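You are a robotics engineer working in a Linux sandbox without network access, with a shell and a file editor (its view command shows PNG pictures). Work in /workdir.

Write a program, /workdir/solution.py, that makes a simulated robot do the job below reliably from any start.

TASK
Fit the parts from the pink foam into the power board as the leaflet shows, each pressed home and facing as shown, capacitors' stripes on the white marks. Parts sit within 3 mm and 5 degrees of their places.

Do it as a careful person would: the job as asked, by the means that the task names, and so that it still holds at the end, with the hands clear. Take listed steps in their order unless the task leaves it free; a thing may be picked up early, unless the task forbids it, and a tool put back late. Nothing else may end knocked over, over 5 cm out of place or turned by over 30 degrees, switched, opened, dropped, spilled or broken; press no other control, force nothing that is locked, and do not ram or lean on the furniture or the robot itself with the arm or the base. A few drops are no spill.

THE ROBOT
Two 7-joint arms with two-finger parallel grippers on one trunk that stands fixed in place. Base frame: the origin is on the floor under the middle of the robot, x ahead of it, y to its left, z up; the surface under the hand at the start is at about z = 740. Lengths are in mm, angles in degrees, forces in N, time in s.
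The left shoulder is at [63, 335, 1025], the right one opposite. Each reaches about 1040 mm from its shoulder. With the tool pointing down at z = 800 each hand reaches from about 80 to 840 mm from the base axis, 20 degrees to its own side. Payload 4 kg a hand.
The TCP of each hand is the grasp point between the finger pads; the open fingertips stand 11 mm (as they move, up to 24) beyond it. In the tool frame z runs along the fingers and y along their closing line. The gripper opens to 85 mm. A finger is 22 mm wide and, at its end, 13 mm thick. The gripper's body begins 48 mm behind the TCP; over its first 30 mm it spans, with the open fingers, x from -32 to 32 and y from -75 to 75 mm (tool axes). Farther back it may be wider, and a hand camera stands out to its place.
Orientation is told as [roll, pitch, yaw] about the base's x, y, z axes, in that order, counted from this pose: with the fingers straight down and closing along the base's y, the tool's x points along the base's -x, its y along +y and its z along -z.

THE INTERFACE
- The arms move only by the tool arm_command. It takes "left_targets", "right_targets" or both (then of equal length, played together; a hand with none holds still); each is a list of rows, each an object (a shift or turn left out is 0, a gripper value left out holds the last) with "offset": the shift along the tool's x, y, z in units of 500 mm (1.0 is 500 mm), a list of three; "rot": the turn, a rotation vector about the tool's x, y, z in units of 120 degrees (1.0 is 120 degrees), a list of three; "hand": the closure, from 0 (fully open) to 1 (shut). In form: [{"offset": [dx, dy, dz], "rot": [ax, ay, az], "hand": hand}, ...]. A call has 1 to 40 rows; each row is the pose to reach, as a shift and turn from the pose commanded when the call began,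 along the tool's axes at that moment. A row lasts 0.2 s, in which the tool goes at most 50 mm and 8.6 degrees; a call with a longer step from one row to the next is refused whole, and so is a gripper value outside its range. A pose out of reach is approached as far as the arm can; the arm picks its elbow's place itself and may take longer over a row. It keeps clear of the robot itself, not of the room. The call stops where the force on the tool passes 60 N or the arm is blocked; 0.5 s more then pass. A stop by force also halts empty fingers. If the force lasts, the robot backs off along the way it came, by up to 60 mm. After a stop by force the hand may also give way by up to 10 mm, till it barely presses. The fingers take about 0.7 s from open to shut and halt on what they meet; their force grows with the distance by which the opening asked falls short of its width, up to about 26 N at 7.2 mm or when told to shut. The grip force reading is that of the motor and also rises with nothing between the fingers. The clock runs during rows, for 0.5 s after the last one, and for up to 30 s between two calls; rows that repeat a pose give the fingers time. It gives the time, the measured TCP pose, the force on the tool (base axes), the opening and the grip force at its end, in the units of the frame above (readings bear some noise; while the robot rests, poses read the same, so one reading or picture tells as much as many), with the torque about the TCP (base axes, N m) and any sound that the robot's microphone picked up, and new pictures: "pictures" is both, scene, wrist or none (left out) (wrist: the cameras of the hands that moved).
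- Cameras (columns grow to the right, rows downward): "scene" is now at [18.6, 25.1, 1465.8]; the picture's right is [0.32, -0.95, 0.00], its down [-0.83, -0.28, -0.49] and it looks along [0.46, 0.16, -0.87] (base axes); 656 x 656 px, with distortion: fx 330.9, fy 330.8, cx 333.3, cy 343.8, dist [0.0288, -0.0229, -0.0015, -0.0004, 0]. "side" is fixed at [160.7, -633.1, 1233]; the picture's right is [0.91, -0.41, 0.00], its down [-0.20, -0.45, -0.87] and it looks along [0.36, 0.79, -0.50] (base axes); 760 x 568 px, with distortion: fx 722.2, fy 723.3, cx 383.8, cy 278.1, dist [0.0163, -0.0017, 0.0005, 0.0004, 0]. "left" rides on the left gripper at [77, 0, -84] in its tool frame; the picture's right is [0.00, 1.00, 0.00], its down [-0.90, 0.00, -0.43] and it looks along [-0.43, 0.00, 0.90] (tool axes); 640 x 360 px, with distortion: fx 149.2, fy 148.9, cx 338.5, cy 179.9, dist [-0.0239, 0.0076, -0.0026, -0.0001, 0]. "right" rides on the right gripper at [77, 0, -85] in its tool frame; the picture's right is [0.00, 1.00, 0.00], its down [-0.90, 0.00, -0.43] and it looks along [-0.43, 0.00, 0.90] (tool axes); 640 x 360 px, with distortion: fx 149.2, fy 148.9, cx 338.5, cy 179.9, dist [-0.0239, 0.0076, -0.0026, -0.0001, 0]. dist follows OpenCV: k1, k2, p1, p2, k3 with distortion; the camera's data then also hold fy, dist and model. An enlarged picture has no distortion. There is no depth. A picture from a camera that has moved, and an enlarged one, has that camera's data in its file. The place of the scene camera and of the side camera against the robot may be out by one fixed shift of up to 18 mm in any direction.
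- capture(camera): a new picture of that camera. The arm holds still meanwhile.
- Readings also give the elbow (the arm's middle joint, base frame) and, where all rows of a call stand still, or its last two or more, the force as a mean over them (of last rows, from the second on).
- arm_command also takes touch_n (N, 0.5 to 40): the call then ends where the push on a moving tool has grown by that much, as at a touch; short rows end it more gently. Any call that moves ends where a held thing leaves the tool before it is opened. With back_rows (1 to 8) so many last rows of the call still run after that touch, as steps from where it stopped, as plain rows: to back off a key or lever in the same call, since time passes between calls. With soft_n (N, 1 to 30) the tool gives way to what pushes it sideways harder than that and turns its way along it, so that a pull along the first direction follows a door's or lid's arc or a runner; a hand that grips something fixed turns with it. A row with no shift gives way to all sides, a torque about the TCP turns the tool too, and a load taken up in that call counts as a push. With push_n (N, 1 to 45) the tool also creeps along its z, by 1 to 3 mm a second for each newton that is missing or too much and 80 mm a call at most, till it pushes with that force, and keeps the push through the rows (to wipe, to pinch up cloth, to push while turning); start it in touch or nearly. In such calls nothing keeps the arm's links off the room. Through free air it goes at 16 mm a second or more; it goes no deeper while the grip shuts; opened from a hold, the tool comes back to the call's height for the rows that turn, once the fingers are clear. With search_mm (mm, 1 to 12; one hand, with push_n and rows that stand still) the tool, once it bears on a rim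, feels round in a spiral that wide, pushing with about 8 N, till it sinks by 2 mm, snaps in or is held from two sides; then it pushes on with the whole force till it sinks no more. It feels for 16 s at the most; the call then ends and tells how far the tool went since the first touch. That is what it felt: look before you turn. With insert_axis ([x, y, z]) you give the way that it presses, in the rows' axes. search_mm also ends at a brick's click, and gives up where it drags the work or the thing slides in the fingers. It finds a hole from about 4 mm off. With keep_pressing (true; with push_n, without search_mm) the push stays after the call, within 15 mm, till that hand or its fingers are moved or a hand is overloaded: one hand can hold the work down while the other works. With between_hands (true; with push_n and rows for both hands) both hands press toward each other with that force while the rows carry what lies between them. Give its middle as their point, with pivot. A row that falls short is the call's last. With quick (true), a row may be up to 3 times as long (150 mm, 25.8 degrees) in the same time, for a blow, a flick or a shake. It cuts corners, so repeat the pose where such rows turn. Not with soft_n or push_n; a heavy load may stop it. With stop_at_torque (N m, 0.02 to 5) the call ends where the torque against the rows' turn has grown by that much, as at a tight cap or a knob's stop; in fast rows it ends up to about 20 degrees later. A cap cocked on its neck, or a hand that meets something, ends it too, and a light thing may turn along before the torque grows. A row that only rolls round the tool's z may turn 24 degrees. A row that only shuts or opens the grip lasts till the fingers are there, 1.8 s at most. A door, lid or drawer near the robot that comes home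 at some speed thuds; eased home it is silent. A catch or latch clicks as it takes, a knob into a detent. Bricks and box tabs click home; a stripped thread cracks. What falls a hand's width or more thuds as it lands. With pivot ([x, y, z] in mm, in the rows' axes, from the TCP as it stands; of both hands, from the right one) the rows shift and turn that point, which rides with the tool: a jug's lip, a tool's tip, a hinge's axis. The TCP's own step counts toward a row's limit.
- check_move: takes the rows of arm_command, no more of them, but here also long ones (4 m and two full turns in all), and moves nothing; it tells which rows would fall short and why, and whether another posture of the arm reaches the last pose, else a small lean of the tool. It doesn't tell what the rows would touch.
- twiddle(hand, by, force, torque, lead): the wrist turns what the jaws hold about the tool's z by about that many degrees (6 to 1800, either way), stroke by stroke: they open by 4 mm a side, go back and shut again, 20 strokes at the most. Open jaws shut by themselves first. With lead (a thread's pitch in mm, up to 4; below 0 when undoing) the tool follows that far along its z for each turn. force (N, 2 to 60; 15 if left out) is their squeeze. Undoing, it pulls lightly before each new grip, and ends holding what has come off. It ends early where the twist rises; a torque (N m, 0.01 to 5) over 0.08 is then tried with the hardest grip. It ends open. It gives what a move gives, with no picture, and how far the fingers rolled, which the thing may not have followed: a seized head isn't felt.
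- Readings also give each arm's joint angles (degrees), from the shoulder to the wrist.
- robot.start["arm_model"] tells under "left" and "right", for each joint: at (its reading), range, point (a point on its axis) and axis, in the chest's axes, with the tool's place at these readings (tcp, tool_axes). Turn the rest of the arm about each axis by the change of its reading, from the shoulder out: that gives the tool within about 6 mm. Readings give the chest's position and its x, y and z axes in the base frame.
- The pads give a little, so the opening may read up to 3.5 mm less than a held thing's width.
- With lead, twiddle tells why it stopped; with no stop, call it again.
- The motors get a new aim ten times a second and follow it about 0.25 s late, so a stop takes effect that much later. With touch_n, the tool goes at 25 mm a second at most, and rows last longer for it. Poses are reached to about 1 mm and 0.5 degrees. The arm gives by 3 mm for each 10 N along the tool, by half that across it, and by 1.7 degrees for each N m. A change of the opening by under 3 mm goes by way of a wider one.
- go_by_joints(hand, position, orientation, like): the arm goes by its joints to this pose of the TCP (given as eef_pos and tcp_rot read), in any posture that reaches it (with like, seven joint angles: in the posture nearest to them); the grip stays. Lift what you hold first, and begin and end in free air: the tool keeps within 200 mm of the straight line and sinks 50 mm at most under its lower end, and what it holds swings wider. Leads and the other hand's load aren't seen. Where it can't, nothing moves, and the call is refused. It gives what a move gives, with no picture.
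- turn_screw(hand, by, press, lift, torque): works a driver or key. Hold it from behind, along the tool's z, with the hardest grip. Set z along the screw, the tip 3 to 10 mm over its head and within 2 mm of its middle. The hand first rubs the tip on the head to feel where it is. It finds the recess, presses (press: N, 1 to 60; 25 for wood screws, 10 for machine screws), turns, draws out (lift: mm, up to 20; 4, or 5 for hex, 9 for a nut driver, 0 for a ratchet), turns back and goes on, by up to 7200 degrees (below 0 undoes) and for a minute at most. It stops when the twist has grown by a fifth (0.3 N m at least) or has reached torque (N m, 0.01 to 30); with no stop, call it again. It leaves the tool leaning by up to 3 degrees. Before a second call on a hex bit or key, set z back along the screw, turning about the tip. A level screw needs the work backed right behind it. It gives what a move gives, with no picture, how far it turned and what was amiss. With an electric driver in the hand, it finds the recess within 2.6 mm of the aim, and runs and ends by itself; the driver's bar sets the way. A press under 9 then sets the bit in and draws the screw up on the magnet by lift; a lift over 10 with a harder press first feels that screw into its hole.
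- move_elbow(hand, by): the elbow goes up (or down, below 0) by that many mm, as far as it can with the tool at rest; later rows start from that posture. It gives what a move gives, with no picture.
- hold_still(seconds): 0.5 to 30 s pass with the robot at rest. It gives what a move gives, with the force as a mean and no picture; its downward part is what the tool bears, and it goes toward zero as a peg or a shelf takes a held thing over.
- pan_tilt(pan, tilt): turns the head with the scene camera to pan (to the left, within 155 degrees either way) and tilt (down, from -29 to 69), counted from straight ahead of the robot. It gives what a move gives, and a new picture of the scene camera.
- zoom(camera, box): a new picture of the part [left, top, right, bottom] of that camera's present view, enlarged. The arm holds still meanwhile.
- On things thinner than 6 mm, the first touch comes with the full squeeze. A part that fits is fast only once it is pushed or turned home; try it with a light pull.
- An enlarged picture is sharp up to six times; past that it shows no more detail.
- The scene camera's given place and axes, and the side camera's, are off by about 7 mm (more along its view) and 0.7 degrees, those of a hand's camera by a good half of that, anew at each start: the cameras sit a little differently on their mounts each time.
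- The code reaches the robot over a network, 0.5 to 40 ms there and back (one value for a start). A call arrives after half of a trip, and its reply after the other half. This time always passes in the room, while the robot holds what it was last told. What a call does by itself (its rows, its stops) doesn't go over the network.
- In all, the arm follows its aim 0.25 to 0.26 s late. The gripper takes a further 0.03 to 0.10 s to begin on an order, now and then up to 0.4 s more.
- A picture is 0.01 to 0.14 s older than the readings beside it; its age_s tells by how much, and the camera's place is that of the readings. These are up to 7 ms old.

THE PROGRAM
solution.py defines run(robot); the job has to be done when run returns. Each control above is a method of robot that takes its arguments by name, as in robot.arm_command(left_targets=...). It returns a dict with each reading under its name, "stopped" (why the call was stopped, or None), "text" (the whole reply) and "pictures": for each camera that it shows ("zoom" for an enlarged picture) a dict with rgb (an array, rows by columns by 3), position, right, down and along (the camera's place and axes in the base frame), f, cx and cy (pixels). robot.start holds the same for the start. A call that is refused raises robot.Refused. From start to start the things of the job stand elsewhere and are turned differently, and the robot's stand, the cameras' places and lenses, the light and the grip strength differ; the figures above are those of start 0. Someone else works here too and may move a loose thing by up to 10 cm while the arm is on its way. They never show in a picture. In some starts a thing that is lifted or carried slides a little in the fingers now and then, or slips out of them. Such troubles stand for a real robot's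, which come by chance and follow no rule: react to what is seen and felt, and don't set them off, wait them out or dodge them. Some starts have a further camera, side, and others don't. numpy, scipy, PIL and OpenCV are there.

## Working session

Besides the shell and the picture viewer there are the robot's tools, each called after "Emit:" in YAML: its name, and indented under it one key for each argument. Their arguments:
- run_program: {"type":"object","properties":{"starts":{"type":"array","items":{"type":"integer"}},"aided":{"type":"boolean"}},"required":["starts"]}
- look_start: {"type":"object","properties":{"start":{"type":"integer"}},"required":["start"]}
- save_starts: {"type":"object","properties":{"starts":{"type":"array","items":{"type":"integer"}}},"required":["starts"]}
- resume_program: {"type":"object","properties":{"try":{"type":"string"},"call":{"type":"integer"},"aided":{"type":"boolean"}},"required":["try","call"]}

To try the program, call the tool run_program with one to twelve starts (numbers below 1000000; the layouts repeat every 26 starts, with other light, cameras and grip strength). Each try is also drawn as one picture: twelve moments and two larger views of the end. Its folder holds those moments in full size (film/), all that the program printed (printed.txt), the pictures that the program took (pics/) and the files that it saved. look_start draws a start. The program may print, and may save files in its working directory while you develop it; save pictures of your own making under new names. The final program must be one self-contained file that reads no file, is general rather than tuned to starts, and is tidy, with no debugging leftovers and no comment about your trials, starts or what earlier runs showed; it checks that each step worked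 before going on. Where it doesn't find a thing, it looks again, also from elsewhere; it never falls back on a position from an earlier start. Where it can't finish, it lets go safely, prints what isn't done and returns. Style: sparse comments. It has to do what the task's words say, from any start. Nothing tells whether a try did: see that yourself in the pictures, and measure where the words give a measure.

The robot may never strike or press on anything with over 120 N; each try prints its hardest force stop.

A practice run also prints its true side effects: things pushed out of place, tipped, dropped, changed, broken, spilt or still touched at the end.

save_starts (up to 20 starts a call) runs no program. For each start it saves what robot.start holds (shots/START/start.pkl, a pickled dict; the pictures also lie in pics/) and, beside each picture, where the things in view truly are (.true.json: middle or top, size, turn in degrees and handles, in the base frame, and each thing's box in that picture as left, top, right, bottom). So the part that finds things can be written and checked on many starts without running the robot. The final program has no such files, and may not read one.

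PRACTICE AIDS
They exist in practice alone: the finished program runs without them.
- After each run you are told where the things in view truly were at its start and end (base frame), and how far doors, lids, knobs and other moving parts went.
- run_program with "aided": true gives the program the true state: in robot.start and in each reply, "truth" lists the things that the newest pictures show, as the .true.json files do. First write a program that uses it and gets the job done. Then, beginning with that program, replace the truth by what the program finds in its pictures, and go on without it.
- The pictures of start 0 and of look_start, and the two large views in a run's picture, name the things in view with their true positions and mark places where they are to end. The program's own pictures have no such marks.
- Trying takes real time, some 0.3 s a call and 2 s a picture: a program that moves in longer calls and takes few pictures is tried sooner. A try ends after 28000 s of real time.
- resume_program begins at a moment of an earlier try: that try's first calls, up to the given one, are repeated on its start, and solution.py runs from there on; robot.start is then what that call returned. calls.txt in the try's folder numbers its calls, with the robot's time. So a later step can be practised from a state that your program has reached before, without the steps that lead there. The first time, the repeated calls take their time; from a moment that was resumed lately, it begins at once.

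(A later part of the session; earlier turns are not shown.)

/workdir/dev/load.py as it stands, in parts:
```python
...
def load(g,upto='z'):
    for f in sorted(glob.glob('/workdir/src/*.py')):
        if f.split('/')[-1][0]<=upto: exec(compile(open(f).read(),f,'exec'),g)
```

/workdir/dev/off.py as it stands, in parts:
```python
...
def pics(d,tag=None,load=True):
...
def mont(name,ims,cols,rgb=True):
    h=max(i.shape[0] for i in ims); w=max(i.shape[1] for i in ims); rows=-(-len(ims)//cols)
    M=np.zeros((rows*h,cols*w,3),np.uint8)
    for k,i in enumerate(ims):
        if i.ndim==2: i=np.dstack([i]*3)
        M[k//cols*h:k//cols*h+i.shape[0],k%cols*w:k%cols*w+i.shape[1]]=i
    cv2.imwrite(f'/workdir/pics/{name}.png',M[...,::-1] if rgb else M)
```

```bash
cd /workdir && cat src/d_arm.py && cat solution.py && cat dev/spy.py dev/off.py dev/load.py
```

```text
# ---------------------------------------------------------------- arms

class Chain:
    """The kinematics of one arm."""

    def __init__(self, start, side):
        model = start['arm_model'][side]
        chest = Pose(start['chest position'], np.array(start['chest axes']).T)
        self.at = np.array(model['at'])
        self.points = chest(model['point'])
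        self.axes = unit(model['axis']) @ chest.R.T
        self.tool = chest @ Pose(model['tcp'], Rotation.from_matrix(np.array(model['tool_axes']).T).as_matrix())
        self.limits = np.array(model['range'])
        self.shoulder = self.points[1]

    def forward(self, q):
        R, t, points, axes = np.eye(3), np.zeros(3), [], []
        for point, axis, change in zip(self.points, self.axes, q - self.at):
            points.append(R @ point + t)
            axes.append(R @ axis)
            R = R @ turn(axis, change)
            t = points[-1] - R @ point
        return Pose(t, R) @ self.tool, np.array(points), np.array(axes)

    def follow(self, q, goal, rounds, free=np.ones(7)):
        """The joints after the least motion to the goal, or None."""
        for _ in range(rounds):
            pose, points, axes = self.forward(q)
            error = np.r_[(goal.p - pose.p) / 300, np.radians(rotvec(goal.R @ pose.R.T))]
            size = np.linalg.norm(error)
            if size < 2e-3:
                return q
            J = np.vstack([np.cross(axes, pose.p - points).T / 300, axes.T]) * free
            step = J.T @ np.linalg.solve(J @ J.T + 1e-4 * np.eye(6), error)
            q = q + np.degrees(step) * min(1, 0.5 / np.abs(step).max())
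        return None

    def room(self, q):
        """How far the nearest joint is from its end."""
        return min((q - self.limits[:, 0] - [0, 0, 0, 8, 0, 0, 0]).min(), (self.limits[:, 1] - q).min())

    def posture(self, goal, margin=8):
        """Joints that reach the goal with the elbow up and a little outward, or None."""
        wrist = goal.along(-310 * Z).p - self.shoulder
        if np.linalg.norm(wrist) > 735:
            return None
        best = None
        for swivel in (-20, -50, 10):
            q = np.array([-np.sign(self.axes[0][2]) * -heading(wrist), 35, swivel, 85, 0, 65, 0])
            q[6] = self.axes[6] @ self.tool.R[:, 2] * rotvec(self.forward(q)[0].R.T @ goal.R)[2]
            q = self.follow(q, goal, 40, np.array([1, 1, 0, 1, 1, 1, 1]))
            if q is None:
                return best
            q = wrap(q)
            if q[5] < 0:
                q = wrap(q + [0, 0, 0, 0, 180, -2 * q[5], 180]) if abs(q[4]) > 90 else q
            if self.room(q) > 25:
                return q
            if self.room(q) > (margin if best is None else self.room(best)):
                best = q
        return best


def between(a, b, extra_turn=0):
    """Row poses from a to b: a straight line, a turn about the vertical and the least tilt."""
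    x, y, z, w = Rotation.from_matrix(b.R @ a.R.T).as_quat()
    yaw = wrap(2 * np.degrees(np.arctan2(z, w)))
    tilt = rotvec(turn(Z, -yaw) @ b.R @ a.R.T)
    yaw += extra_turn
    n = max(np.linalg.norm(b.p - a.p) / 45, np.linalg.norm([*tilt[:2], abs(yaw) + abs(tilt[2])]) / 8)
    n = max(int(np.ceil(n)), 1)
    return [Pose(a.p + (b.p - a.p) * t, turn(Z, yaw * t) @ from_rotvec(tilt * t) @ a.R)
            for t in np.arange(1, n + 1) / n]


class Arm:
    def __init__(self, robot, side):
        self.robot, self.side = robot, side
        self.chain = Chain(robot.start, side)
        self.read(robot.start)
        self.aim = self.pose
        self.closure = float(np.clip(1 - self.width / 85, 0, 1))

    def read(self, reply):
        R = Rotation.from_euler('xyz', reply[self.side + '_tcp_rot'], degrees=True).as_matrix()
        self.pose = Pose(reply[self.side + '_eef_pos'], R @ TOOL_DOWN)
        self.q = np.array(reply[self.side + '_joint angles'])
        self.width = reply[self.side + '_width']
        self.force = np.array(reply.get(self.side + '_mean force', reply[self.side + '_ft_force']))

    def route(self, stops, q=None, start=None):
        """Row poses through the stops that keep all joints off their ends, and the last joints."""
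        q, start, rows = self.q if q is None else q, start or self.aim, []
        for stop in stops:
            for extra in (0, 360, -360):
                leg, joints = between(start, stop, extra), q
                for pose in leg:
                    before, joints = joints, self.chain.follow(joints, pose, 6)
                    if joints is None or np.abs(joints - before).max() > 30 or \
                            self.chain.room(joints) < min(3, self.chain.room(q) - 0.5):
                        break
                else:
                    break
            else:
                return None, None
            rows, q, start = rows + leg, joints, stop
        return rows, q


class Body:
    """Both arms, and the calls that move them."""

    def __init__(self, robot):
        self.robot = robot
        self.left, self.right = Arm(robot, 'left'), Arm(robot, 'right')
        self.arms = (self.left, self.right)

    def note(self, reply):
        for arm in self.arms:
            arm.read(reply)
        return reply

    def play(self, paths, openings=None, rest=0, **options):
        """Plays row poses for one or both arms. Gives the reply of the last call."""
        openings = openings or {}
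        paths = {arm: list(paths.get(arm) or [arm.aim]) for arm in self.arms if arm in paths or arm in openings}
        count = max(map(len, paths.values())) + rest
        for arm, path in paths.items():
            path += path[-1:] * (count - len(path))
            if arm in openings:
                arm.closure = float(np.clip(1 - openings[arm] / 85, 0, 1))
        done = 0
        while done < count:
            end = done + 1
            while end < min(count, done + 40) and all(a.aim.gap(p[end])[1] < 165 for a, p in paths.items()):
                end += 1
            targets = {}
            for arm, path in paths.items():
                steps = [arm.aim.inv() @ pose for pose in path[done:end]]
                rows = [{'offset': (s.p / 500).tolist(), 'rot': (rotvec(s.R) / 120).tolist()} for s in steps]
                if arm in openings:
                    rows = [dict(row, hand=arm.closure) for row in rows]
                targets[arm.side + '_targets'] = rows
            reply = self.note(self.robot.arm_command(**targets, **options))
            astray = False
            for arm, path in paths.items():
                distance, twist = arm.pose.gap(path[end - 1])
                lost = bool(reply['stopped']) or distance > 8 or twist > 3
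                arm.aim = arm.pose if lost or 'push_n' in options else path[end - 1]
                astray |= lost
            if astray:
                break
            done = end
        return reply

    def line(self, arm, goal, opening=None, step=45, **options):
        """Moves straight to the goal in rows of at most step mm."""
        n = int(np.ceil(max(arm.aim.gap(goal)[0] / step, arm.aim.gap(goal)[1] / 8, 1)))
        w = rotvec(goal.R @ arm.aim.R.T)
        rows = [Pose(arm.aim.p + (goal.p - arm.aim.p) * t, from_rotvec(w * t) @ arm.aim.R)
                for t in np.arange(1, n + 1) / n]
        return self.play({arm: rows}, None if opening is None else {arm: opening}, **options)

    def jump(self, arm, goal, q):
        """Goes by the joints, to change the posture."""
        rot = Rotation.from_matrix(goal.R @ TOOL_DOWN).as_euler('xyz', degrees=True)
        reply = self.note(self.robot.go_by_joints(hand=arm.side, position=goal.p.tolist(),
                                                  orientation=rot.tolist(), like=q.tolist()))
        distance, twist = arm.pose.gap(goal)
        arm.aim = goal if distance < 5 and twist < 2 and not reply['stopped'] else arm.pose
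        return reply
import sys; sys.path.insert(0,'/workdir/dev')
import load, spy; load.load(globals())
CAM=Pose([77,0,-84.5],np.array([[0,1,0],[-.902,0,-.4317],[-.4317,0,.902]]).T)
def tip(w): return 11+np.sqrt(57.5**2-(w/2-5.5)**2)-44
def run(robot):
    robot=spy.Spy(robot); b=Body(robot); A,B=b.right,b.left
    def zoom(cam,P,z=5.9):
        k=robot.start['pictures'][cam]; H,W=k['rgb'].shape[:2]
        c=Pose(k['position'],np.array([k['right'],k['down'],k['along']]).T) if cam in('side','scene') else (A if cam=='right' else B).pose@CAM
        q=c.inv()(P); u,v=k['cx']+k['f']*q[0]/q[2],k['cy']+k['f']*q[1]/q[2]; w,h=W/z/2,H/z/2
        u=np.clip(u,w,W-w); v=np.clip(v,h,H-h)
        robot.zoom(camera=cam,box=[int(u-w),int(v-h),int(u+w),int(v+h)])
    def go(arm,*stops,**kw):
        rows,q=arm.route(stops)
        if rows is None: robot.log('no route'); return b.jump(arm,stops[-1],arm.chain.posture(stops[-1]))
        robot.log('  pred',np.round(q)); r=b.play({arm:rows},**kw); robot.log('  got ',arm.q); return r
    Rb=turn(Z,87.37); O=np.array([507,209,769.])+turn(Z,87)@[-0.5,-0.55,0]
    for c,zh,w,d,H,g,slot in (([358,-359,744.5],58,24,9,17,7,[-50,-20,0]),([288,83,745],219,22,10,13,5.5,[104,20,0])):
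        zp=turn(Z,zh)@X; part=Pose(np.array(c)-zp*((H+6)/2-6),np.c_[np.cross(Z,zp),Z,zp])
        zA=H-g-1.5
        G=upright(part([0,0,zA-11]),zh); G.p[2]=741.5+tip(w)
        b.jump(A,G.moved(100*Z),A.chain.posture(G.moved(100*Z)))
        b.line(A,G.moved(25*Z),w+12); b.line(A,G,step=8,rest=1); zoom('right',part.p)
        b.play({},{A:0},rest=1); held=A.pose.inv()@part; zoom('right',part.p)
        b.line(A,G.moved(60*Z))
        C=np.array([430,-145,810.]); lean=turn(Y,15)
        zp=lean@unit(Y+Z); up=lean@unit(Z-Y); part=Pose(C,np.c_[np.cross(up,zp),up,zp])
        go(A,part@held.inv(),rest=2); part=A.pose@held
        zb=-part.R[:,2]; xb=-part.R[:,0]*np.sign(part.R[0,0])
        Bp=Pose(part([0,0,H-g+tip(d)]),np.c_[xb,np.cross(zb,xb),zb])
        go(B,Bp.along(-60*Z),openings={B:d+10},rest=2)
        zoom('right',part.p); zoom('left',part.p); zoom('side',part.p,3)
        b.line(B,Bp.along(-15*Z)); b.line(B,Bp,step=5,rest=1)
        zoom('right',part.p); zoom('left',part.p); zoom('side',part.p,3)
        b.play({},{B:0},rest=2); held=B.pose.inv()@part; robot.log('A force',A.force,A.pose.p)
        zoom('left',part.p)
        b.play({},{A:w+14},rest=1); b.line(A,A.aim.along(-30*Z),rest=1)
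        zoom('right',part.p); zoom('left',part.p); zoom('side',part.p,3)
        b.line(A,A.aim.along(-60*Z))
        S=Pose(O+Rb@slot,Rb)
        if (S@held.inv()).R[1,0]>0: S=Pose(S.p,turn(Z,180)@Rb)
        T=S@held.inv()
        go(B,T.moved(45*Z)); b.line(B,T.moved(10*Z),step=10,rest=1); zoom('left',S.p,4)
        if H==17: b.line(B,T.moved(8*Z+Rb@[1.5,1.5,0]),rest=1)
        r=b.play({B:[B.aim]*3},push_n=15,search_mm=3); robot.log(r['text'][-400:],np.round(T.inv()(B.pose.p),1))
        zoom('left',S.p,4)
        b.play({},{B:d+8},rest=1); b.line(B,B.aim.moved(20*Z),rest=1); zoom('left',S.p,4)
        b.play({},{B:0}); b.line(B,Pose(S.p+Z*(H+tip(0)-3),T.R),step=3,touch_n=10); robot.log('top',B.pose.p[2]-tip(0)-769)
        b.line(B,T.moved(80*Z))
"""Development wrapper: logs every call."""
import pickle, time, numpy as np
class Spy:
    def __init__(s,robot):
        s.r=robot; s.start=robot.start; s.Refused=robot.Refused; s.n=0; s.tag=None; s.f=open('log.txt','a'); s.t0=time.time(); s.truth=robot.start.get('truth')
        with open('start.pkl','wb') as f: pickle.dump(robot.start,f)
    def log(s,*a): print(*a,file=s.f,flush=True)
    def __getattr__(s,name):
        fn=getattr(s.r,name)
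        def call(**kw):
            t=time.time()
            try: r=fn(**kw)
            except s.Refused as e:
                s.log('REFUSED',name,e); raise
            s.n+=1; s.truth=r.get('truth',s.truth)
            rec={k:v for k,v in r.items() if k!='pictures'}
            rec['pics']={c:{k:v for k,v in p.items() if k!='rgb'} for c,p in r['pictures'].items()}
            rec.update(n=s.n,name=name,kw={k:v for k,v in kw.items() if not k.endswith('targets')},tag=s.tag)
            with open('recs.pkl','ab') as f: pickle.dump(rec,f)
            ex=[l[:150] for l in r['text'].split('\n') if not l.startswith(('left_','right_','chest','head','clock','left joints','right joints'))]
            o=''
            for h in('left','right'):
                if h+'_targets' in kw or kw.get('hand')==h:
                    o+=f" {h[0].upper()}{len(kw.get(h+'_targets',[]))} {r[h+'_eef_pos']} {r[h+'_tcp_rot']} F{r.get(h+'_mean force',r[h+'_ft_force'])} w{r[h+'_width']}"
            if name=='zoom': ex=[kw['camera']]
            s.log(f"#{s.n} {name[:4]} t={r.get('clock','')} rt={time.time()-s.t0:.0f}",o,{k:v for k,v in kw.items() if k.endswith(('_n','_mm'))} or '',*ex)
            return r
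        return call
import pickle, glob, cv2, numpy as np, sys
sys.path.insert(0,'/workdir/dev')
np.set_printoptions(precision=2,suppress=True,linewidth=160)
def recs(d):
    out=[]
    with open(f'/workdir/runs/{d}/recs.pkl','rb') as f:
        while True:
            try: out.append(pickle.load(f))
            except EOFError: break
    return out
def pics(d,tag=None,load=True):
    out=[]; R=recs(d); files={}
    for c in ('zoom','left','right','scene'):
        n=sum(c in r['pics'] for r in R)
        fs=sorted(glob.glob(f'/workdir/runs/{d}/pics/*_{c}.png'),key=lambda f:int(f.split('/')[-1].split('_')[0]))
        files[c]=fs[len(fs)-n:]
    for r in R:
        for c,p in r['pics'].items():
            if c not in files: continue
            f=files[c].pop(0)
            if tag and r['tag']!=tag: continue
            p=dict(p); p['file']=f; p['rec']=r; p['cam']=r['kw'].get('camera',c)
            if load: p['rgb']=cv2.imread(f)[...,::-1].copy()
            out.append(p)
    return out
def mont(name,ims,cols,rgb=True):
    h=max(i.shape[0] for i in ims); w=max(i.shape[1] for i in ims); rows=-(-len(ims)//cols)
    M=np.zeros((rows*h,cols*w,3),np.uint8)
    for k,i in enumerate(ims):
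        if i.ndim==2: i=np.dstack([i]*3)
        M[k//cols*h:k//cols*h+i.shape[0],k%cols*w:k%cols*w+i.shape[1]]=i
    cv2.imwrite(f'/workdir/pics/{name}.png',M[...,::-1] if rgb else M)
import glob
def load(g,upto='z'):
    for f in sorted(glob.glob('/workdir/src/*.py')):
        if f.split('/')[-1][0]<=upto: exec(compile(open(f).read(),f,'exec'),g)
```

```bash
cd /workdir && ls pics runs shots/0 shots/0/pics start0/pics && cat dev/ba.py && cat dev/base.py && python -c "
import json;d=json.load(open('shots/0/pics/'+__import__('os').listdir('shots/0/pics')[0].split('.')[0]+'.true.json'));print(json.dumps(d)[:1500])"
```

```text
pics:
a.png
b.png
c.png
side0.png
side1.png

runs:
003_start1
004_start1
005_start1
005_start27
005_start53
006_start1
007_start1
008_start27
008_start53
009_start1
010_start27

shots/0:
pics
start.pkl

shots/0/pics:
000_left.json
000_left.png
000_left.true.json
000_right.json
000_right.png
000_right.true.json
000_scene.json
000_scene.png
000_scene.true.json
000_side.json
000_side.png
000_side.true.json

start0/pics:
000_left.json
000_left.png
000_right.json
000_right.png
000_scene.json
000_scene.png
000_side.json
000_side.png
from off import *
from base import *
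from scipy.optimize import least_squares
from scipy import ndimage as ndi
P=pics('006_start1','board')
def axes(p): return np.array([p['right'],p['down'],p['along']])
obs=[]
for i,p in enumerate(P):
    M=axes(p); c=p['position']
    tp,tR=p['rec']['pose']['left']
    print(i,np.round(tR.T@(c-tp),2),np.round(Rot.from_matrix(M@tR@CAM_R.T).as_rotvec(degrees=True),2))
    g=p['rgb'][...,0].astype(np.float32)
    s=p['f']/200
    bg=cv2.medianBlur(p['rgb'][...,0].copy(),int(9*s)|1).astype(np.float32)
    m=(g<0.8*bg)&(bg>140)
    L,n=ndi.label(m)
    for k in range(1,n+1):
        ys,xs=np.nonzero(L==k)
        a=len(xs)/s/s
        if not 6<a<22 : continue
        ev=np.linalg.eigvalsh(np.cov(xs,ys))
        if ev[1]>2.0*ev[0]: continue
        mm=ndi.binary_dilation(L==k,iterations=1); ys,xs=np.nonzero(mm)
        w=np.clip(1-g[ys,xs]/bg[ys,xs]-0.1,0,1)
        u,v=(xs*w).sum()/w.sum(),(ys*w).sum()/w.sum()
        d=M.T@np.array([(u-p['cx'])/p['f'],(v-p['cy'])/p['f'],1]); X=c+d*(768-c[2])/d[2]
        b=Rz(-87)@(X-[507,209,768])
        if abs(b[0])<120 and abs(b[1])<85: obs.append((i,u,v,b[0],b[1]))
obs=np.array(obs)
# cluster with per-view shift
ref=obs[obs[:,0]==0][:,3:5]; print(len(ref))
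H=list(ref); idx=[]
for i in range(len(P)):
    o=obs[obs[:,0]==i]; Ha=np.array(H)
    D=(o[:,None,3:5]-Ha[None]).reshape(-1,2); D=D[np.linalg.norm(D,axis=1)<12]
    sc=[(np.linalg.norm(D-d,axis=1)<1.5).sum() for d in D]; sh=D[np.argmax(sc)]
    for q in o:
        d=np.linalg.norm(np.array(H)-(q[3:5]-sh),axis=1)
        if d.min()>2.4: H.append(q[3:5]-sh); idx.append(len(H)-1)
        else: idx.append(d.argmin())
idx=np.array(idx); cnt=np.bincount(idx); keep=cnt[idx]>=4; obs=obs[keep]; u,idx=np.unique(idx[keep],return_inverse=True); H=np.array(H)[u]; print(len(H))
def res(x,ret=False):
    dp,dw,z,off=x[:3],x[3:6],x[6],x[7:10]; Hh=x[10:].reshape(-1,2)
    X=(Rz(87)@np.c_[Hh,np.zeros(len(Hh))].T).T+[507,209,z]
    out=[]
    for i,p in enumerate(P):
        M=axes(p); c=p['position']+M.T@dp; M=Rot.from_rotvec(dw,degrees=True).as_matrix()@M
        k=obs[:,0]==i; q=(X[idx[k]]-c)@M.T
        e=np.c_[p['cx']+off[0]+p['f']*(1+off[2]/100)*q[:,0]/q[:,2],p['cy']+off[1]+p['f']*(1+off[2]/100)*q[:,1]/q[:,2]]-obs[k,1:3]
        out.append(e*q[:,2:3]/p['f'])
    if ret: return out
    return np.r_[np.vstack(out).ravel(),off*0.01]
r=least_squares(res,np.r_[np.zeros(6),768,0,0,0,H.ravel()],loss='soft_l1',f_scale=0.2)
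print(r.x[:10])
for e in res(r.x,True): print(len(e),e.mean(0),e.std(0))
H=r.x[10:].reshape(-1,2); pickle.dump(r.x,open('/tmp/ba.pkl','wb'))
o=np.lexsort((H[:,0],np.round(H[:,1]/12)))
print(H[o])
import time, os, pickle, json
import numpy as np
from scipy.spatial.transform import Rotation as Rot
R0=np.diag([-1.,1,-1])
def rpy(r): return Rot.from_euler('xyz',r,degrees=True).as_matrix()@R0
def Rz(a): return Rot.from_euler('z',a,degrees=True).as_matrix()
def Ry(a): return Rot.from_euler('y',a,degrees=True).as_matrix()
def Rx(a): return Rot.from_euler('x',a,degrees=True).as_matrix()
LOG=open('log.txt','a') if os.path.basename(os.path.dirname(os.getcwd()))=='runs' else None
def log(*a):
    print(*a,file=LOG,flush=True)
CAM_P=np.array([77,0,-84.5]); CAM_R=np.array([[0,1,0],[-.902,0,-.4317],[-.4317,0,.902]])
class B:
    def __init__(s,robot):
        s.r=robot; s.last=robot.start; s.n=0; s.recs=[]
        s.cmd={h:s.pose(h) for h in('left','right')}
        s.cams={c:p for c,p in robot.start.get('pictures',{}).items()}
    def call(s,name,**kw):
        r=getattr(s.r,name)(**kw); s.n+=1
        if 'left_eef_pos' in r: s.last=r
        rec={k:v for k,v in r.items() if k not in('pictures',)}
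        rec['pics']={c:{k:v for k,v in p.items() if k!='rgb'} for c,p in r['pictures'].items()}
        rec['n']=s.n; rec['name']=name; rec['kw']=kw; rec['pose']={h:s.pose(h) for h in('left','right')}; rec['tag']=getattr(s,'tag',None)
        with open('recs.pkl','ab') as f: pickle.dump(rec,f)
        return r
    def pose(s,h): return np.array(s.last[h+'_eef_pos']),rpy(s.last[h+'_tcp_rot'])
    def move(s,h,p,R=None,hand=None,hold=0,step=45,**kw):
        p0,Ra=s.cmd[h]; R=Ra if R is None else R; p=np.array(p,float)
        d=Ra.T@(p-p0); w=Rot.from_matrix(Ra.T@R).as_rotvec(degrees=True)
        n=max(1,int(np.ceil(max(np.linalg.norm(d)/step,np.linalg.norm(w)/8))))
        rows=[{'offset':list(d*min(k,n)/n/500),'rot':list(w*min(k,n)/n/120)} for k in range(1,n+1+hold)]
        if hand is not None:
            for r in rows: r['hand']=hand
        r=s.call('arm_command',**{h+'_targets':rows},**kw)
        s.cmd[h]=(p,R)
        if r['stopped'] or np.linalg.norm(s.pose(h)[0]-p)>6 or 'push_n' in kw: s.cmd[h]=s.pose(h)
        er=Rot.from_matrix(s.pose(h)[1]@R.T).as_rotvec(degrees=True)
        log(s.n,'move',h,n,np.round(p,1),'err',np.round(s.pose(h)[0]-p,1),np.round(er,1),'F',r[h+'_ft_force'],'T',r[h+'_wrist_torque'],'w',r[h+'_width'],r[h+'_finger_force'],r['stopped'],r['clock'],s.extra(r))
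        return r
    def extra(s,r):
        return [l for l in r['text'].split('\n') if not l.startswith(('left_','right_','chest','head','clock','left joints','right joints'))]
    def cam(s,h):
        p,R=s.pose(h); return p+R@CAM_P, CAM_R@R.T
    def zoom_at(s,h,P,z=5.9):
        if h in('left','right'): c,M=s.cam(h)
        else: k=s.cams[h]; c=k['position']; M=np.array([k['right'],k['down'],k['along']])
        k=s.cams[h]; H,W=k['rgb'].shape[:2]
        q=M@(np.array(P,float)-c); x,y=q[:2]/q[2]; r2=x*x+y*y; d=k['dist']; g=1+d[0]*r2+d[1]*r2*r2
        u=k['cx']+k['f']*x*g; v=k['cy']+k['f']*y*g
        w,hh=W/z/2,H/z/2
        u=np.clip(u,w,W-w); v=np.clip(v,hh,H-hh)
        return s.call('zoom',camera=h,box=[int(u-w),int(v-hh),int(u+w),int(v+hh)])['pictures']['zoom']
    def view(s,h,P,dist,yaw,pitch=0,up=0,hold=1):
        R=Rz(yaw)@Ry(pitch)@R0
        ax=R@(CAM_R.T@np.array([0,-np.sin(np.radians(up)),np.cos(np.radians(up))]))
        c=np.array(P,float)-ax*dist
        return s.move(h,c-R@CAM_P,R,hold=hold)
def fine(b,h,p,R=None,tol=0.25,n=3):
    for k in range(n):
        e=np.array(p)-b.pose(h)[0]
        if np.linalg.norm(e)<tol: break
        b.move(h,b.cmd[h][0]+e,R,hold=1)
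    return b.cmd[h][0]-p
{"time_s": 0.0, "things": [{"name": "bare power board", "centre": [434.0, 380.0, 755.0], "size": [274.0, 204.0, 30.0], "yaw": -143.0, "tilt": 0, "foot_top_z": [740.0, 770.0], "box": [210, 267, 304, 368]}, {"name": "mains connector", "centre": [585.0, 54.0, 745.0], "size": [14.0, 10.0, 19.0], "yaw": -49.0, "tilt": 90, "foot_top_z": [740.0, 750.0]}, {"name": "output connector", "centre": [291.0, 69.0, 745.0], "size": [22.0, 10.0, 19.0], "yaw": -157.0, "tilt": 90, "foot_top_z": [740.0, 750.0], "box": [345, 392, 354, 403]}, {"name": "mains capacitor", "centre": [356.0, -155.0, 759.0], "size": [22.0, 11.0, 24.0], "yaw": -28.0, "tilt": 3, "foot_top_z": [747.0, 772.0], "box": [447, 395, 459, 407]}, {"name": "mains capacitor", "centre": [554.0, 177.0, 745.0], "size": [22.0, 11.0, 24.0], "yaw": -67.0, "tilt": 90, "foot_top_z": [740.0, 751.0], "box": [336, 297, 345, 305]}, {"name": "film capacitor", "centre": [310.0, -204.0, 744.0], "size": [24.0, 9.0, 23.0], "yaw": 28.0, "tilt": 90, "foot_top_z": [740.0, 749.0], "box": [462, 423, 477, 435]}, {"name": "relay", "centre": [593.0, -47.0, 747.0], "size": [20.0, 15.0, 26.0], "yaw": -101.0, "tilt": 90, "foot_top_z": [740.0, 755.0], "box": [420, 309, 428, 316]}, {"name": "rectifier", "centre": [443.0, 5.0, 760.0], "size": [26.0, 6.0, 26.0], "yaw": -90.0, "tilt": 0, "foot_top_z": [747.0, 773.0], "box": [387, 345, 399, 353]}, {"name": "electrolytic capacitor", "centre": [520.0, 30.0, 761.0], "size": [13.0, 13.0, 27.0], "yaw": -90.0, "tilt": 0, 
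```

View /workdir/start0/pics/000_scene.png

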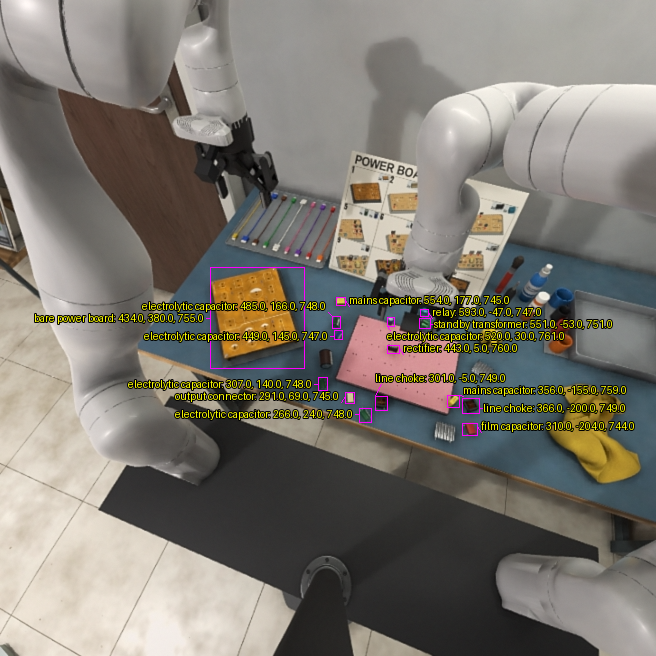

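```bash
cd /workdir
python - <<'E'
import sys; sys.path.insert(0,'dev')
from off import *
P=pics('009_start1',load=False)
from collections import Counter
print(Counter(str(p['rec']['tag']) for p in P))
import pickle
for s in range(26):
    st=pickle.load(open(f'shots/{s}/start.pkl','rb'))
    import json
    T=json.load(open(f'shots/{s}/pics/000_scene.true.json'))['things']
    b=[t for t in T if 'board' in t['name']][0]; r=[t for t in T if 'rect' in t['name']]
    print(s,st['left_eef_pos'],st['right_eef_pos'],b['centre'],b['yaw'],r[0]['centre'] if r else None,len(T),list(st['pictures']))
E
```

```text
Counter({'leaflet': 3, 'film capacitor 0 [358.0, -359.0, 744.0]': 1, 'mains capacitor 0 [278.0, -294.0, 745.0]': 1, 'electrolytic capacitor 0 [264.0, -256.0, 747.0]': 1, 'electrolytic capacitor 0 [290.0, -202.0, 748.0]': 1, 'line choke 0 [272.0, -174.0, 749.0]': 1, 'electrolytic capacitor 0 [281.0, -77.0, 746.0]': 1, 'C1 0 [374, 7, 755]': 1, 'output connector 0 [288.0, 83.0, 745.0]': 1, 'electrolytic capacitor 0 [347.0, 90.0, 748.0]': 1, 'T1 0 [448, -407, 760]': 1, 'relay 0 [464.0, -358.0, 747.0]': 1, 'HS 0 [536, -314, 750]': 1, 'rectifier 0 [443.0, -145.0, 760.0]': 1, 'mains connector 0 [531.0, -140.0, 747.0]': 1, 'electrolytic capacitor 0 [557.0, -122.0, 748.0]': 1, 'HS 0 [586, -72, 745]': 1, 'mains capacitor 0 [553.0, -2.0, 745.0]': 1, 'standby transformer 0 [487.0, 23.0, 751.0]': 1, 'line choke 0 [600.0, -218.0, 749.0]': 1, 'film capacitor 90 [358.0, -359.0, 744.0]': 1, 'mains capacitor 90 [278.0, -294.0, 745.0]': 1, 'electrolytic capacitor 90 [264.0, -256.0, 747.0]': 1, 'electrolytic capacitor 90 [290.0, -202.0, 748.0]': 1, 'line choke 90 [272.0, -174.0, 749.0]': 1, 'electrolytic capacitor 90 [281.0, -77.0, 746.0]': 1, 'C1 90 [374, 7, 755]': 1, 'output connector 90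 [288.0, 83.0, 745.0]': 1, 'electrolytic capacitor 90 [347.0, 90.0, 748.0]': 1, 'T1 90 [448, -407, 760]': 1, 'relay 90 [464.0, -358.0, 747.0]': 1, 'HS 90 [536, -314, 750]': 1, 'rectifier 90 [443.0, -145.0, 760.0]': 1, 'mains connector 90 [531.0, -140.0, 747.0]': 1, 'electrolytic capacitor 90 [557.0, -122.0, 748.0]': 1, 'HS 90 [586, -72, 745]': 1, 'mains capacitor 90 [553.0, -2.0, 745.0]': 1, 'standby transformer 90 [487.0, 23.0, 751.0]': 1, 'line choke 90 [600.0, -218.0, 749.0]': 1, 'film capacitor 180 [358.0, -359.0, 744.0]': 1, 'mains capacitor 180 [278.0, -294.0, 745.0]': 1, 'electrolytic capacitor 180 [264.0, -256.0, 747.0]': 1, 'electrolytic capacitor 180 [290.0, -202.0, 748.0]': 1, 'line choke 180 [272.0, -174.0, 749.0]': 1, 'electrolytic capacitor 180 [281.0, -77.0, 746.0]': 1, 'C1 180 [374, 7, 755]': 1, 'output connector 180 [288.0, 83.0, 745.0]': 1, 'electrolytic capacitor 180 [347.0, 90.0, 748.0]': 1, 'T1 180 [448, -407, 760]': 1, 'relay 180 [464.0, -358.0, 747.0]': 1, 'HS 180 [536, -314, 750]': 1, 'rectifier 180 [443.0, -145.0, 760.0]': 1, 'mains connector 180 [531.0, -140.0, 747.0]': 1, 'electrolytic capacitor 180 [557.0, -122.0, 748.0]': 1, 'mains capacitor 180 [553.0, -2.0, 745.0]': 1, 'standby transformer 180 [487.0, 23.0, 751.0]': 1, 'film capacitor 270 [358.0, -359.0, 744.0]': 1, 'mains capacitor 270 [278.0, -294.0, 745.0]': 1, 'electrolytic capacitor 270 [264.0, -256.0, 747.0]': 1, 'electrolytic capacitor 270 [290.0, -202.0, 748.0]': 1, 'line choke 270 [272.0, -174.0, 749.0]': 1, 'electrolytic capacitor 270 [281.0, -77.0, 746.0]': 1, 'C1 270 [374, 7, 755]': 1, 'output connector 270 [288.0, 83.0, 745.0]': 1, 'electrolytic capacitor 270 [347.0, 90.0, 748.0]': 1, 'T1 270 [448, -407, 760]': 1, 'relay 270 [464.0, -358.0, 747.0]': 1, 'HS 270 [536, -314, 750]':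 1, 'rectifier 270 [443.0, -145.0, 760.0]': 1, 'mains connector 270 [531.0, -140.0, 747.0]': 1, 'electrolytic capacitor 270 [557.0, -122.0, 748.0]': 1, 'HS 270 [586, -72, 745]': 1, 'mains capacitor 270 [553.0, -2.0, 745.0]': 1, 'standby transformer 270 [487.0, 23.0, 751.0]': 1, 'line choke 270 [600.0, -218.0, 749.0]': 1})
0 [507.9, 367.8, 1051.6] [376.2, -5.1, 986.0] [434.0, 380.0, 755.0] -143.0 [443.0, 5.0, 760.0] 16 ['scene', 'right', 'left', 'side']
1 [526.3, 135.5, 997.7] [503.7, -373.4, 1000.9] [507.0, 209.0, 755.0] 87.0 [443.0, -145.0, 760.0] 16 ['scene', 'right', 'left', 'side']
2 [443.8, 119.7, 1087.9] [479.6, -256.0, 1072.8] [459.0, 258.0, 755.0] 74.0 [443.0, -95.0, 760.0] 16 ['scene', 'right', 'left', 'side']
3 [495.8, 222.8, 990.2] [509.4, -189.3, 1017.8] [423.0, 320.0, 755.0] -173.0 [443.0, -45.0, 760.0] 16 ['scene', 'right', 'left', 'side']
4 [492.4, 229.3, 1007.5] [433.1, -155.3, 1049.8] [459.0, 293.0, 755.0] 95.0 [493.0, -95.0, 760.0] 16 ['scene', 'right', 'left', 'side']
5 [500.5, 212.2, 1016.5] [479.2, -256.4, 1032.7] [455.0, 186.0, 755.0] -84.0 [443.0, -145.0, 760.0] 16 ['scene', 'right', 'left', 'side']
6 [426.3, 172.5, 1058.8] [523.9, -143.5, 1011.9] [373.0, 259.0, 755.0] -88.0 [393.0, -45.0, 760.0] 16 ['scene', 'right', 'left', 'side']
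7 [478.0, 258.7, 1086.2] [513.6, -177.2, 1044.9] [409.0, 297.0, 755.0] -174.0 [393.0, -45.0, 760.0] 16 ['scene', 'right', 'left', 'side']
8 [510.8, 185.6, 1041.7] [427.1, -170.9, 1093.1] [400.0, 240.0, 755.0] -16.0 [393.0, -95.0, 760.0] 16 ['scene', 'right', 'left', 'side']
9 [489.2, 237.0, 1020.7] [486.5, -242.8, 1001.0] [661.0, 229.0, 755.0] -72.0 [643.0, -145.0, 760.0] 16 ['scene', 'right', 'left', 'side']
10 [452.3, 83.6, 1059.8] [533.2, -373.2, 1024.3] [348.0, 244.0, 755.0] 0.0 [393.0, -95.0, 760.0] 16 ['scene', 'right', 'left', 'side']
11 [482.3, 250.3, 995.2] [491.7, -231.7, 990.3] [353.0, 250.0, 755.0] -107.0 [393.0, -95.0, 760.0] 16 ['scene', 'right', 'left', 'side']
12 [499.2, 214.2, 1055.4] [442.5, -125.0, 1044.3] [486.0, 295.0, 755.0] 161.0 [493.0, -95.0, 760.0] 16 ['scene', 'right', 'left', 'side']
13 [485.3, 397.0, 1062.0] [446.9, -108.8, 1056.5] [420.0, 337.0, 755.0] -90.0 [443.0, 5.0, 760.0] 16 ['scene', 'right', 'left', 'side']
14 [522.4, 149.4, 993.1] [422.6, -182.0, 1088.4] [493.0, 188.0, 755.0] -1.0 [493.0, -45.0, 760.0] 16 ['scene', 'right', 'left', 'side']
15 [489.1, 236.5, 994.2] [445.5, -113.8, 1047.6] [532.0, 276.0, 755.0] -178.0 [493.0, 5.0, 760.0] 16 ['scene', 'right', 'left', 'side']
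16 [495.7, 222.6, 986.7] [479.4, -256.5, 1047.3] [562.0, 257.0, 755.0] -113.0 [593.0, -95.0, 760.0] 16 ['scene', 'right', 'left', 'side']
17 [485.4, 317.6, 1035.1] [513.5, -178.2, 1025.7] [417.0, 298.0, 755.0] -90.0 [443.0, -45.0, 760.0] 16 ['scene', 'right', 'left', 'side']
18 [482.0, 250.9, 1054.4] [495.1, -223.6, 996.0] [423.0, 250.0, 755.0] -90.0 [443.0, -45.0, 760.0] 16 ['scene', 'right', 'left', 'side']
19 [490.8, 300.0, 1068.7] [528.3, -127.2, 1022.7] [565.0, 333.0, 755.0] 102.0 [543.0, -45.0, 760.0] 16 ['scene', 'right', 'left', 'side']
20 [506.4, 196.9, 989.0] [518.6, -162.5, 1013.6] [414.0, 175.0, 755.0] -88.0 [444.0, -145.0, 760.0] 16 ['scene', 'right', 'left', 'side']
21 [510.0, 187.6, 990.0] [481.3, -252.6, 1019.9] [440.0, 300.0, 755.0] -96.0 [393.0, -95.0, 760.0] 16 ['scene', 'right', 'left', 'side']
22 [433.2, 154.2, 1093.6] [495.2, -224.5, 1017.1] [487.0, 248.0, 755.0] 66.0 [494.0, -95.0, 760.0] 16 ['scene', 'right', 'left', 'side']
23 [446.3, 110.2, 1080.5] [500.0, -285.3, 1030.7] [504.0, 301.0, 755.0] 98.0 [493.0, -95.0, 760.0] 16 ['scene', 'right', 'left', 'side']
24 [375.6, 17.7, 995.4] [519.4, -417.1, 1003.6] [407.0, 124.0, 755.0] -88.0 [443.0, -195.0, 760.0] 16 ['scene', 'right', 'left', 'side']
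25 [515.1, 173.2, 1007.1] [499.0, -215.4, 989.7] [465.0, 327.0, 755.0] 110.0 [443.0, -45.0, 760.0] 16 ['scene', 'right', 'left', 'side']
```

```bash
cd /workdir && python - <<'E'
import sys; sys.path.insert(0,'dev')
from off import *
P=pics('009_start1')
ims=[p['rgb'][:,140:500] for p in P if ' 0 [' in str(p['rec']['tag'])]
mont('a',ims+[cv2.resize(cv2.imread('shots/9/pics/000_scene.png')[150:550,200:600,::-1],(360,358))],5)
ims=[cv2.resize(cv2.imread(f'shots/{s}/pics/000_side.png')[...,::-1],(456,341),interpolation=cv2.INTER_AREA) for s in (0,2,3,4,6,8,9,10,13,16,19,24)]
mont('b',ims,4)
E
```

```text
(no output)
```

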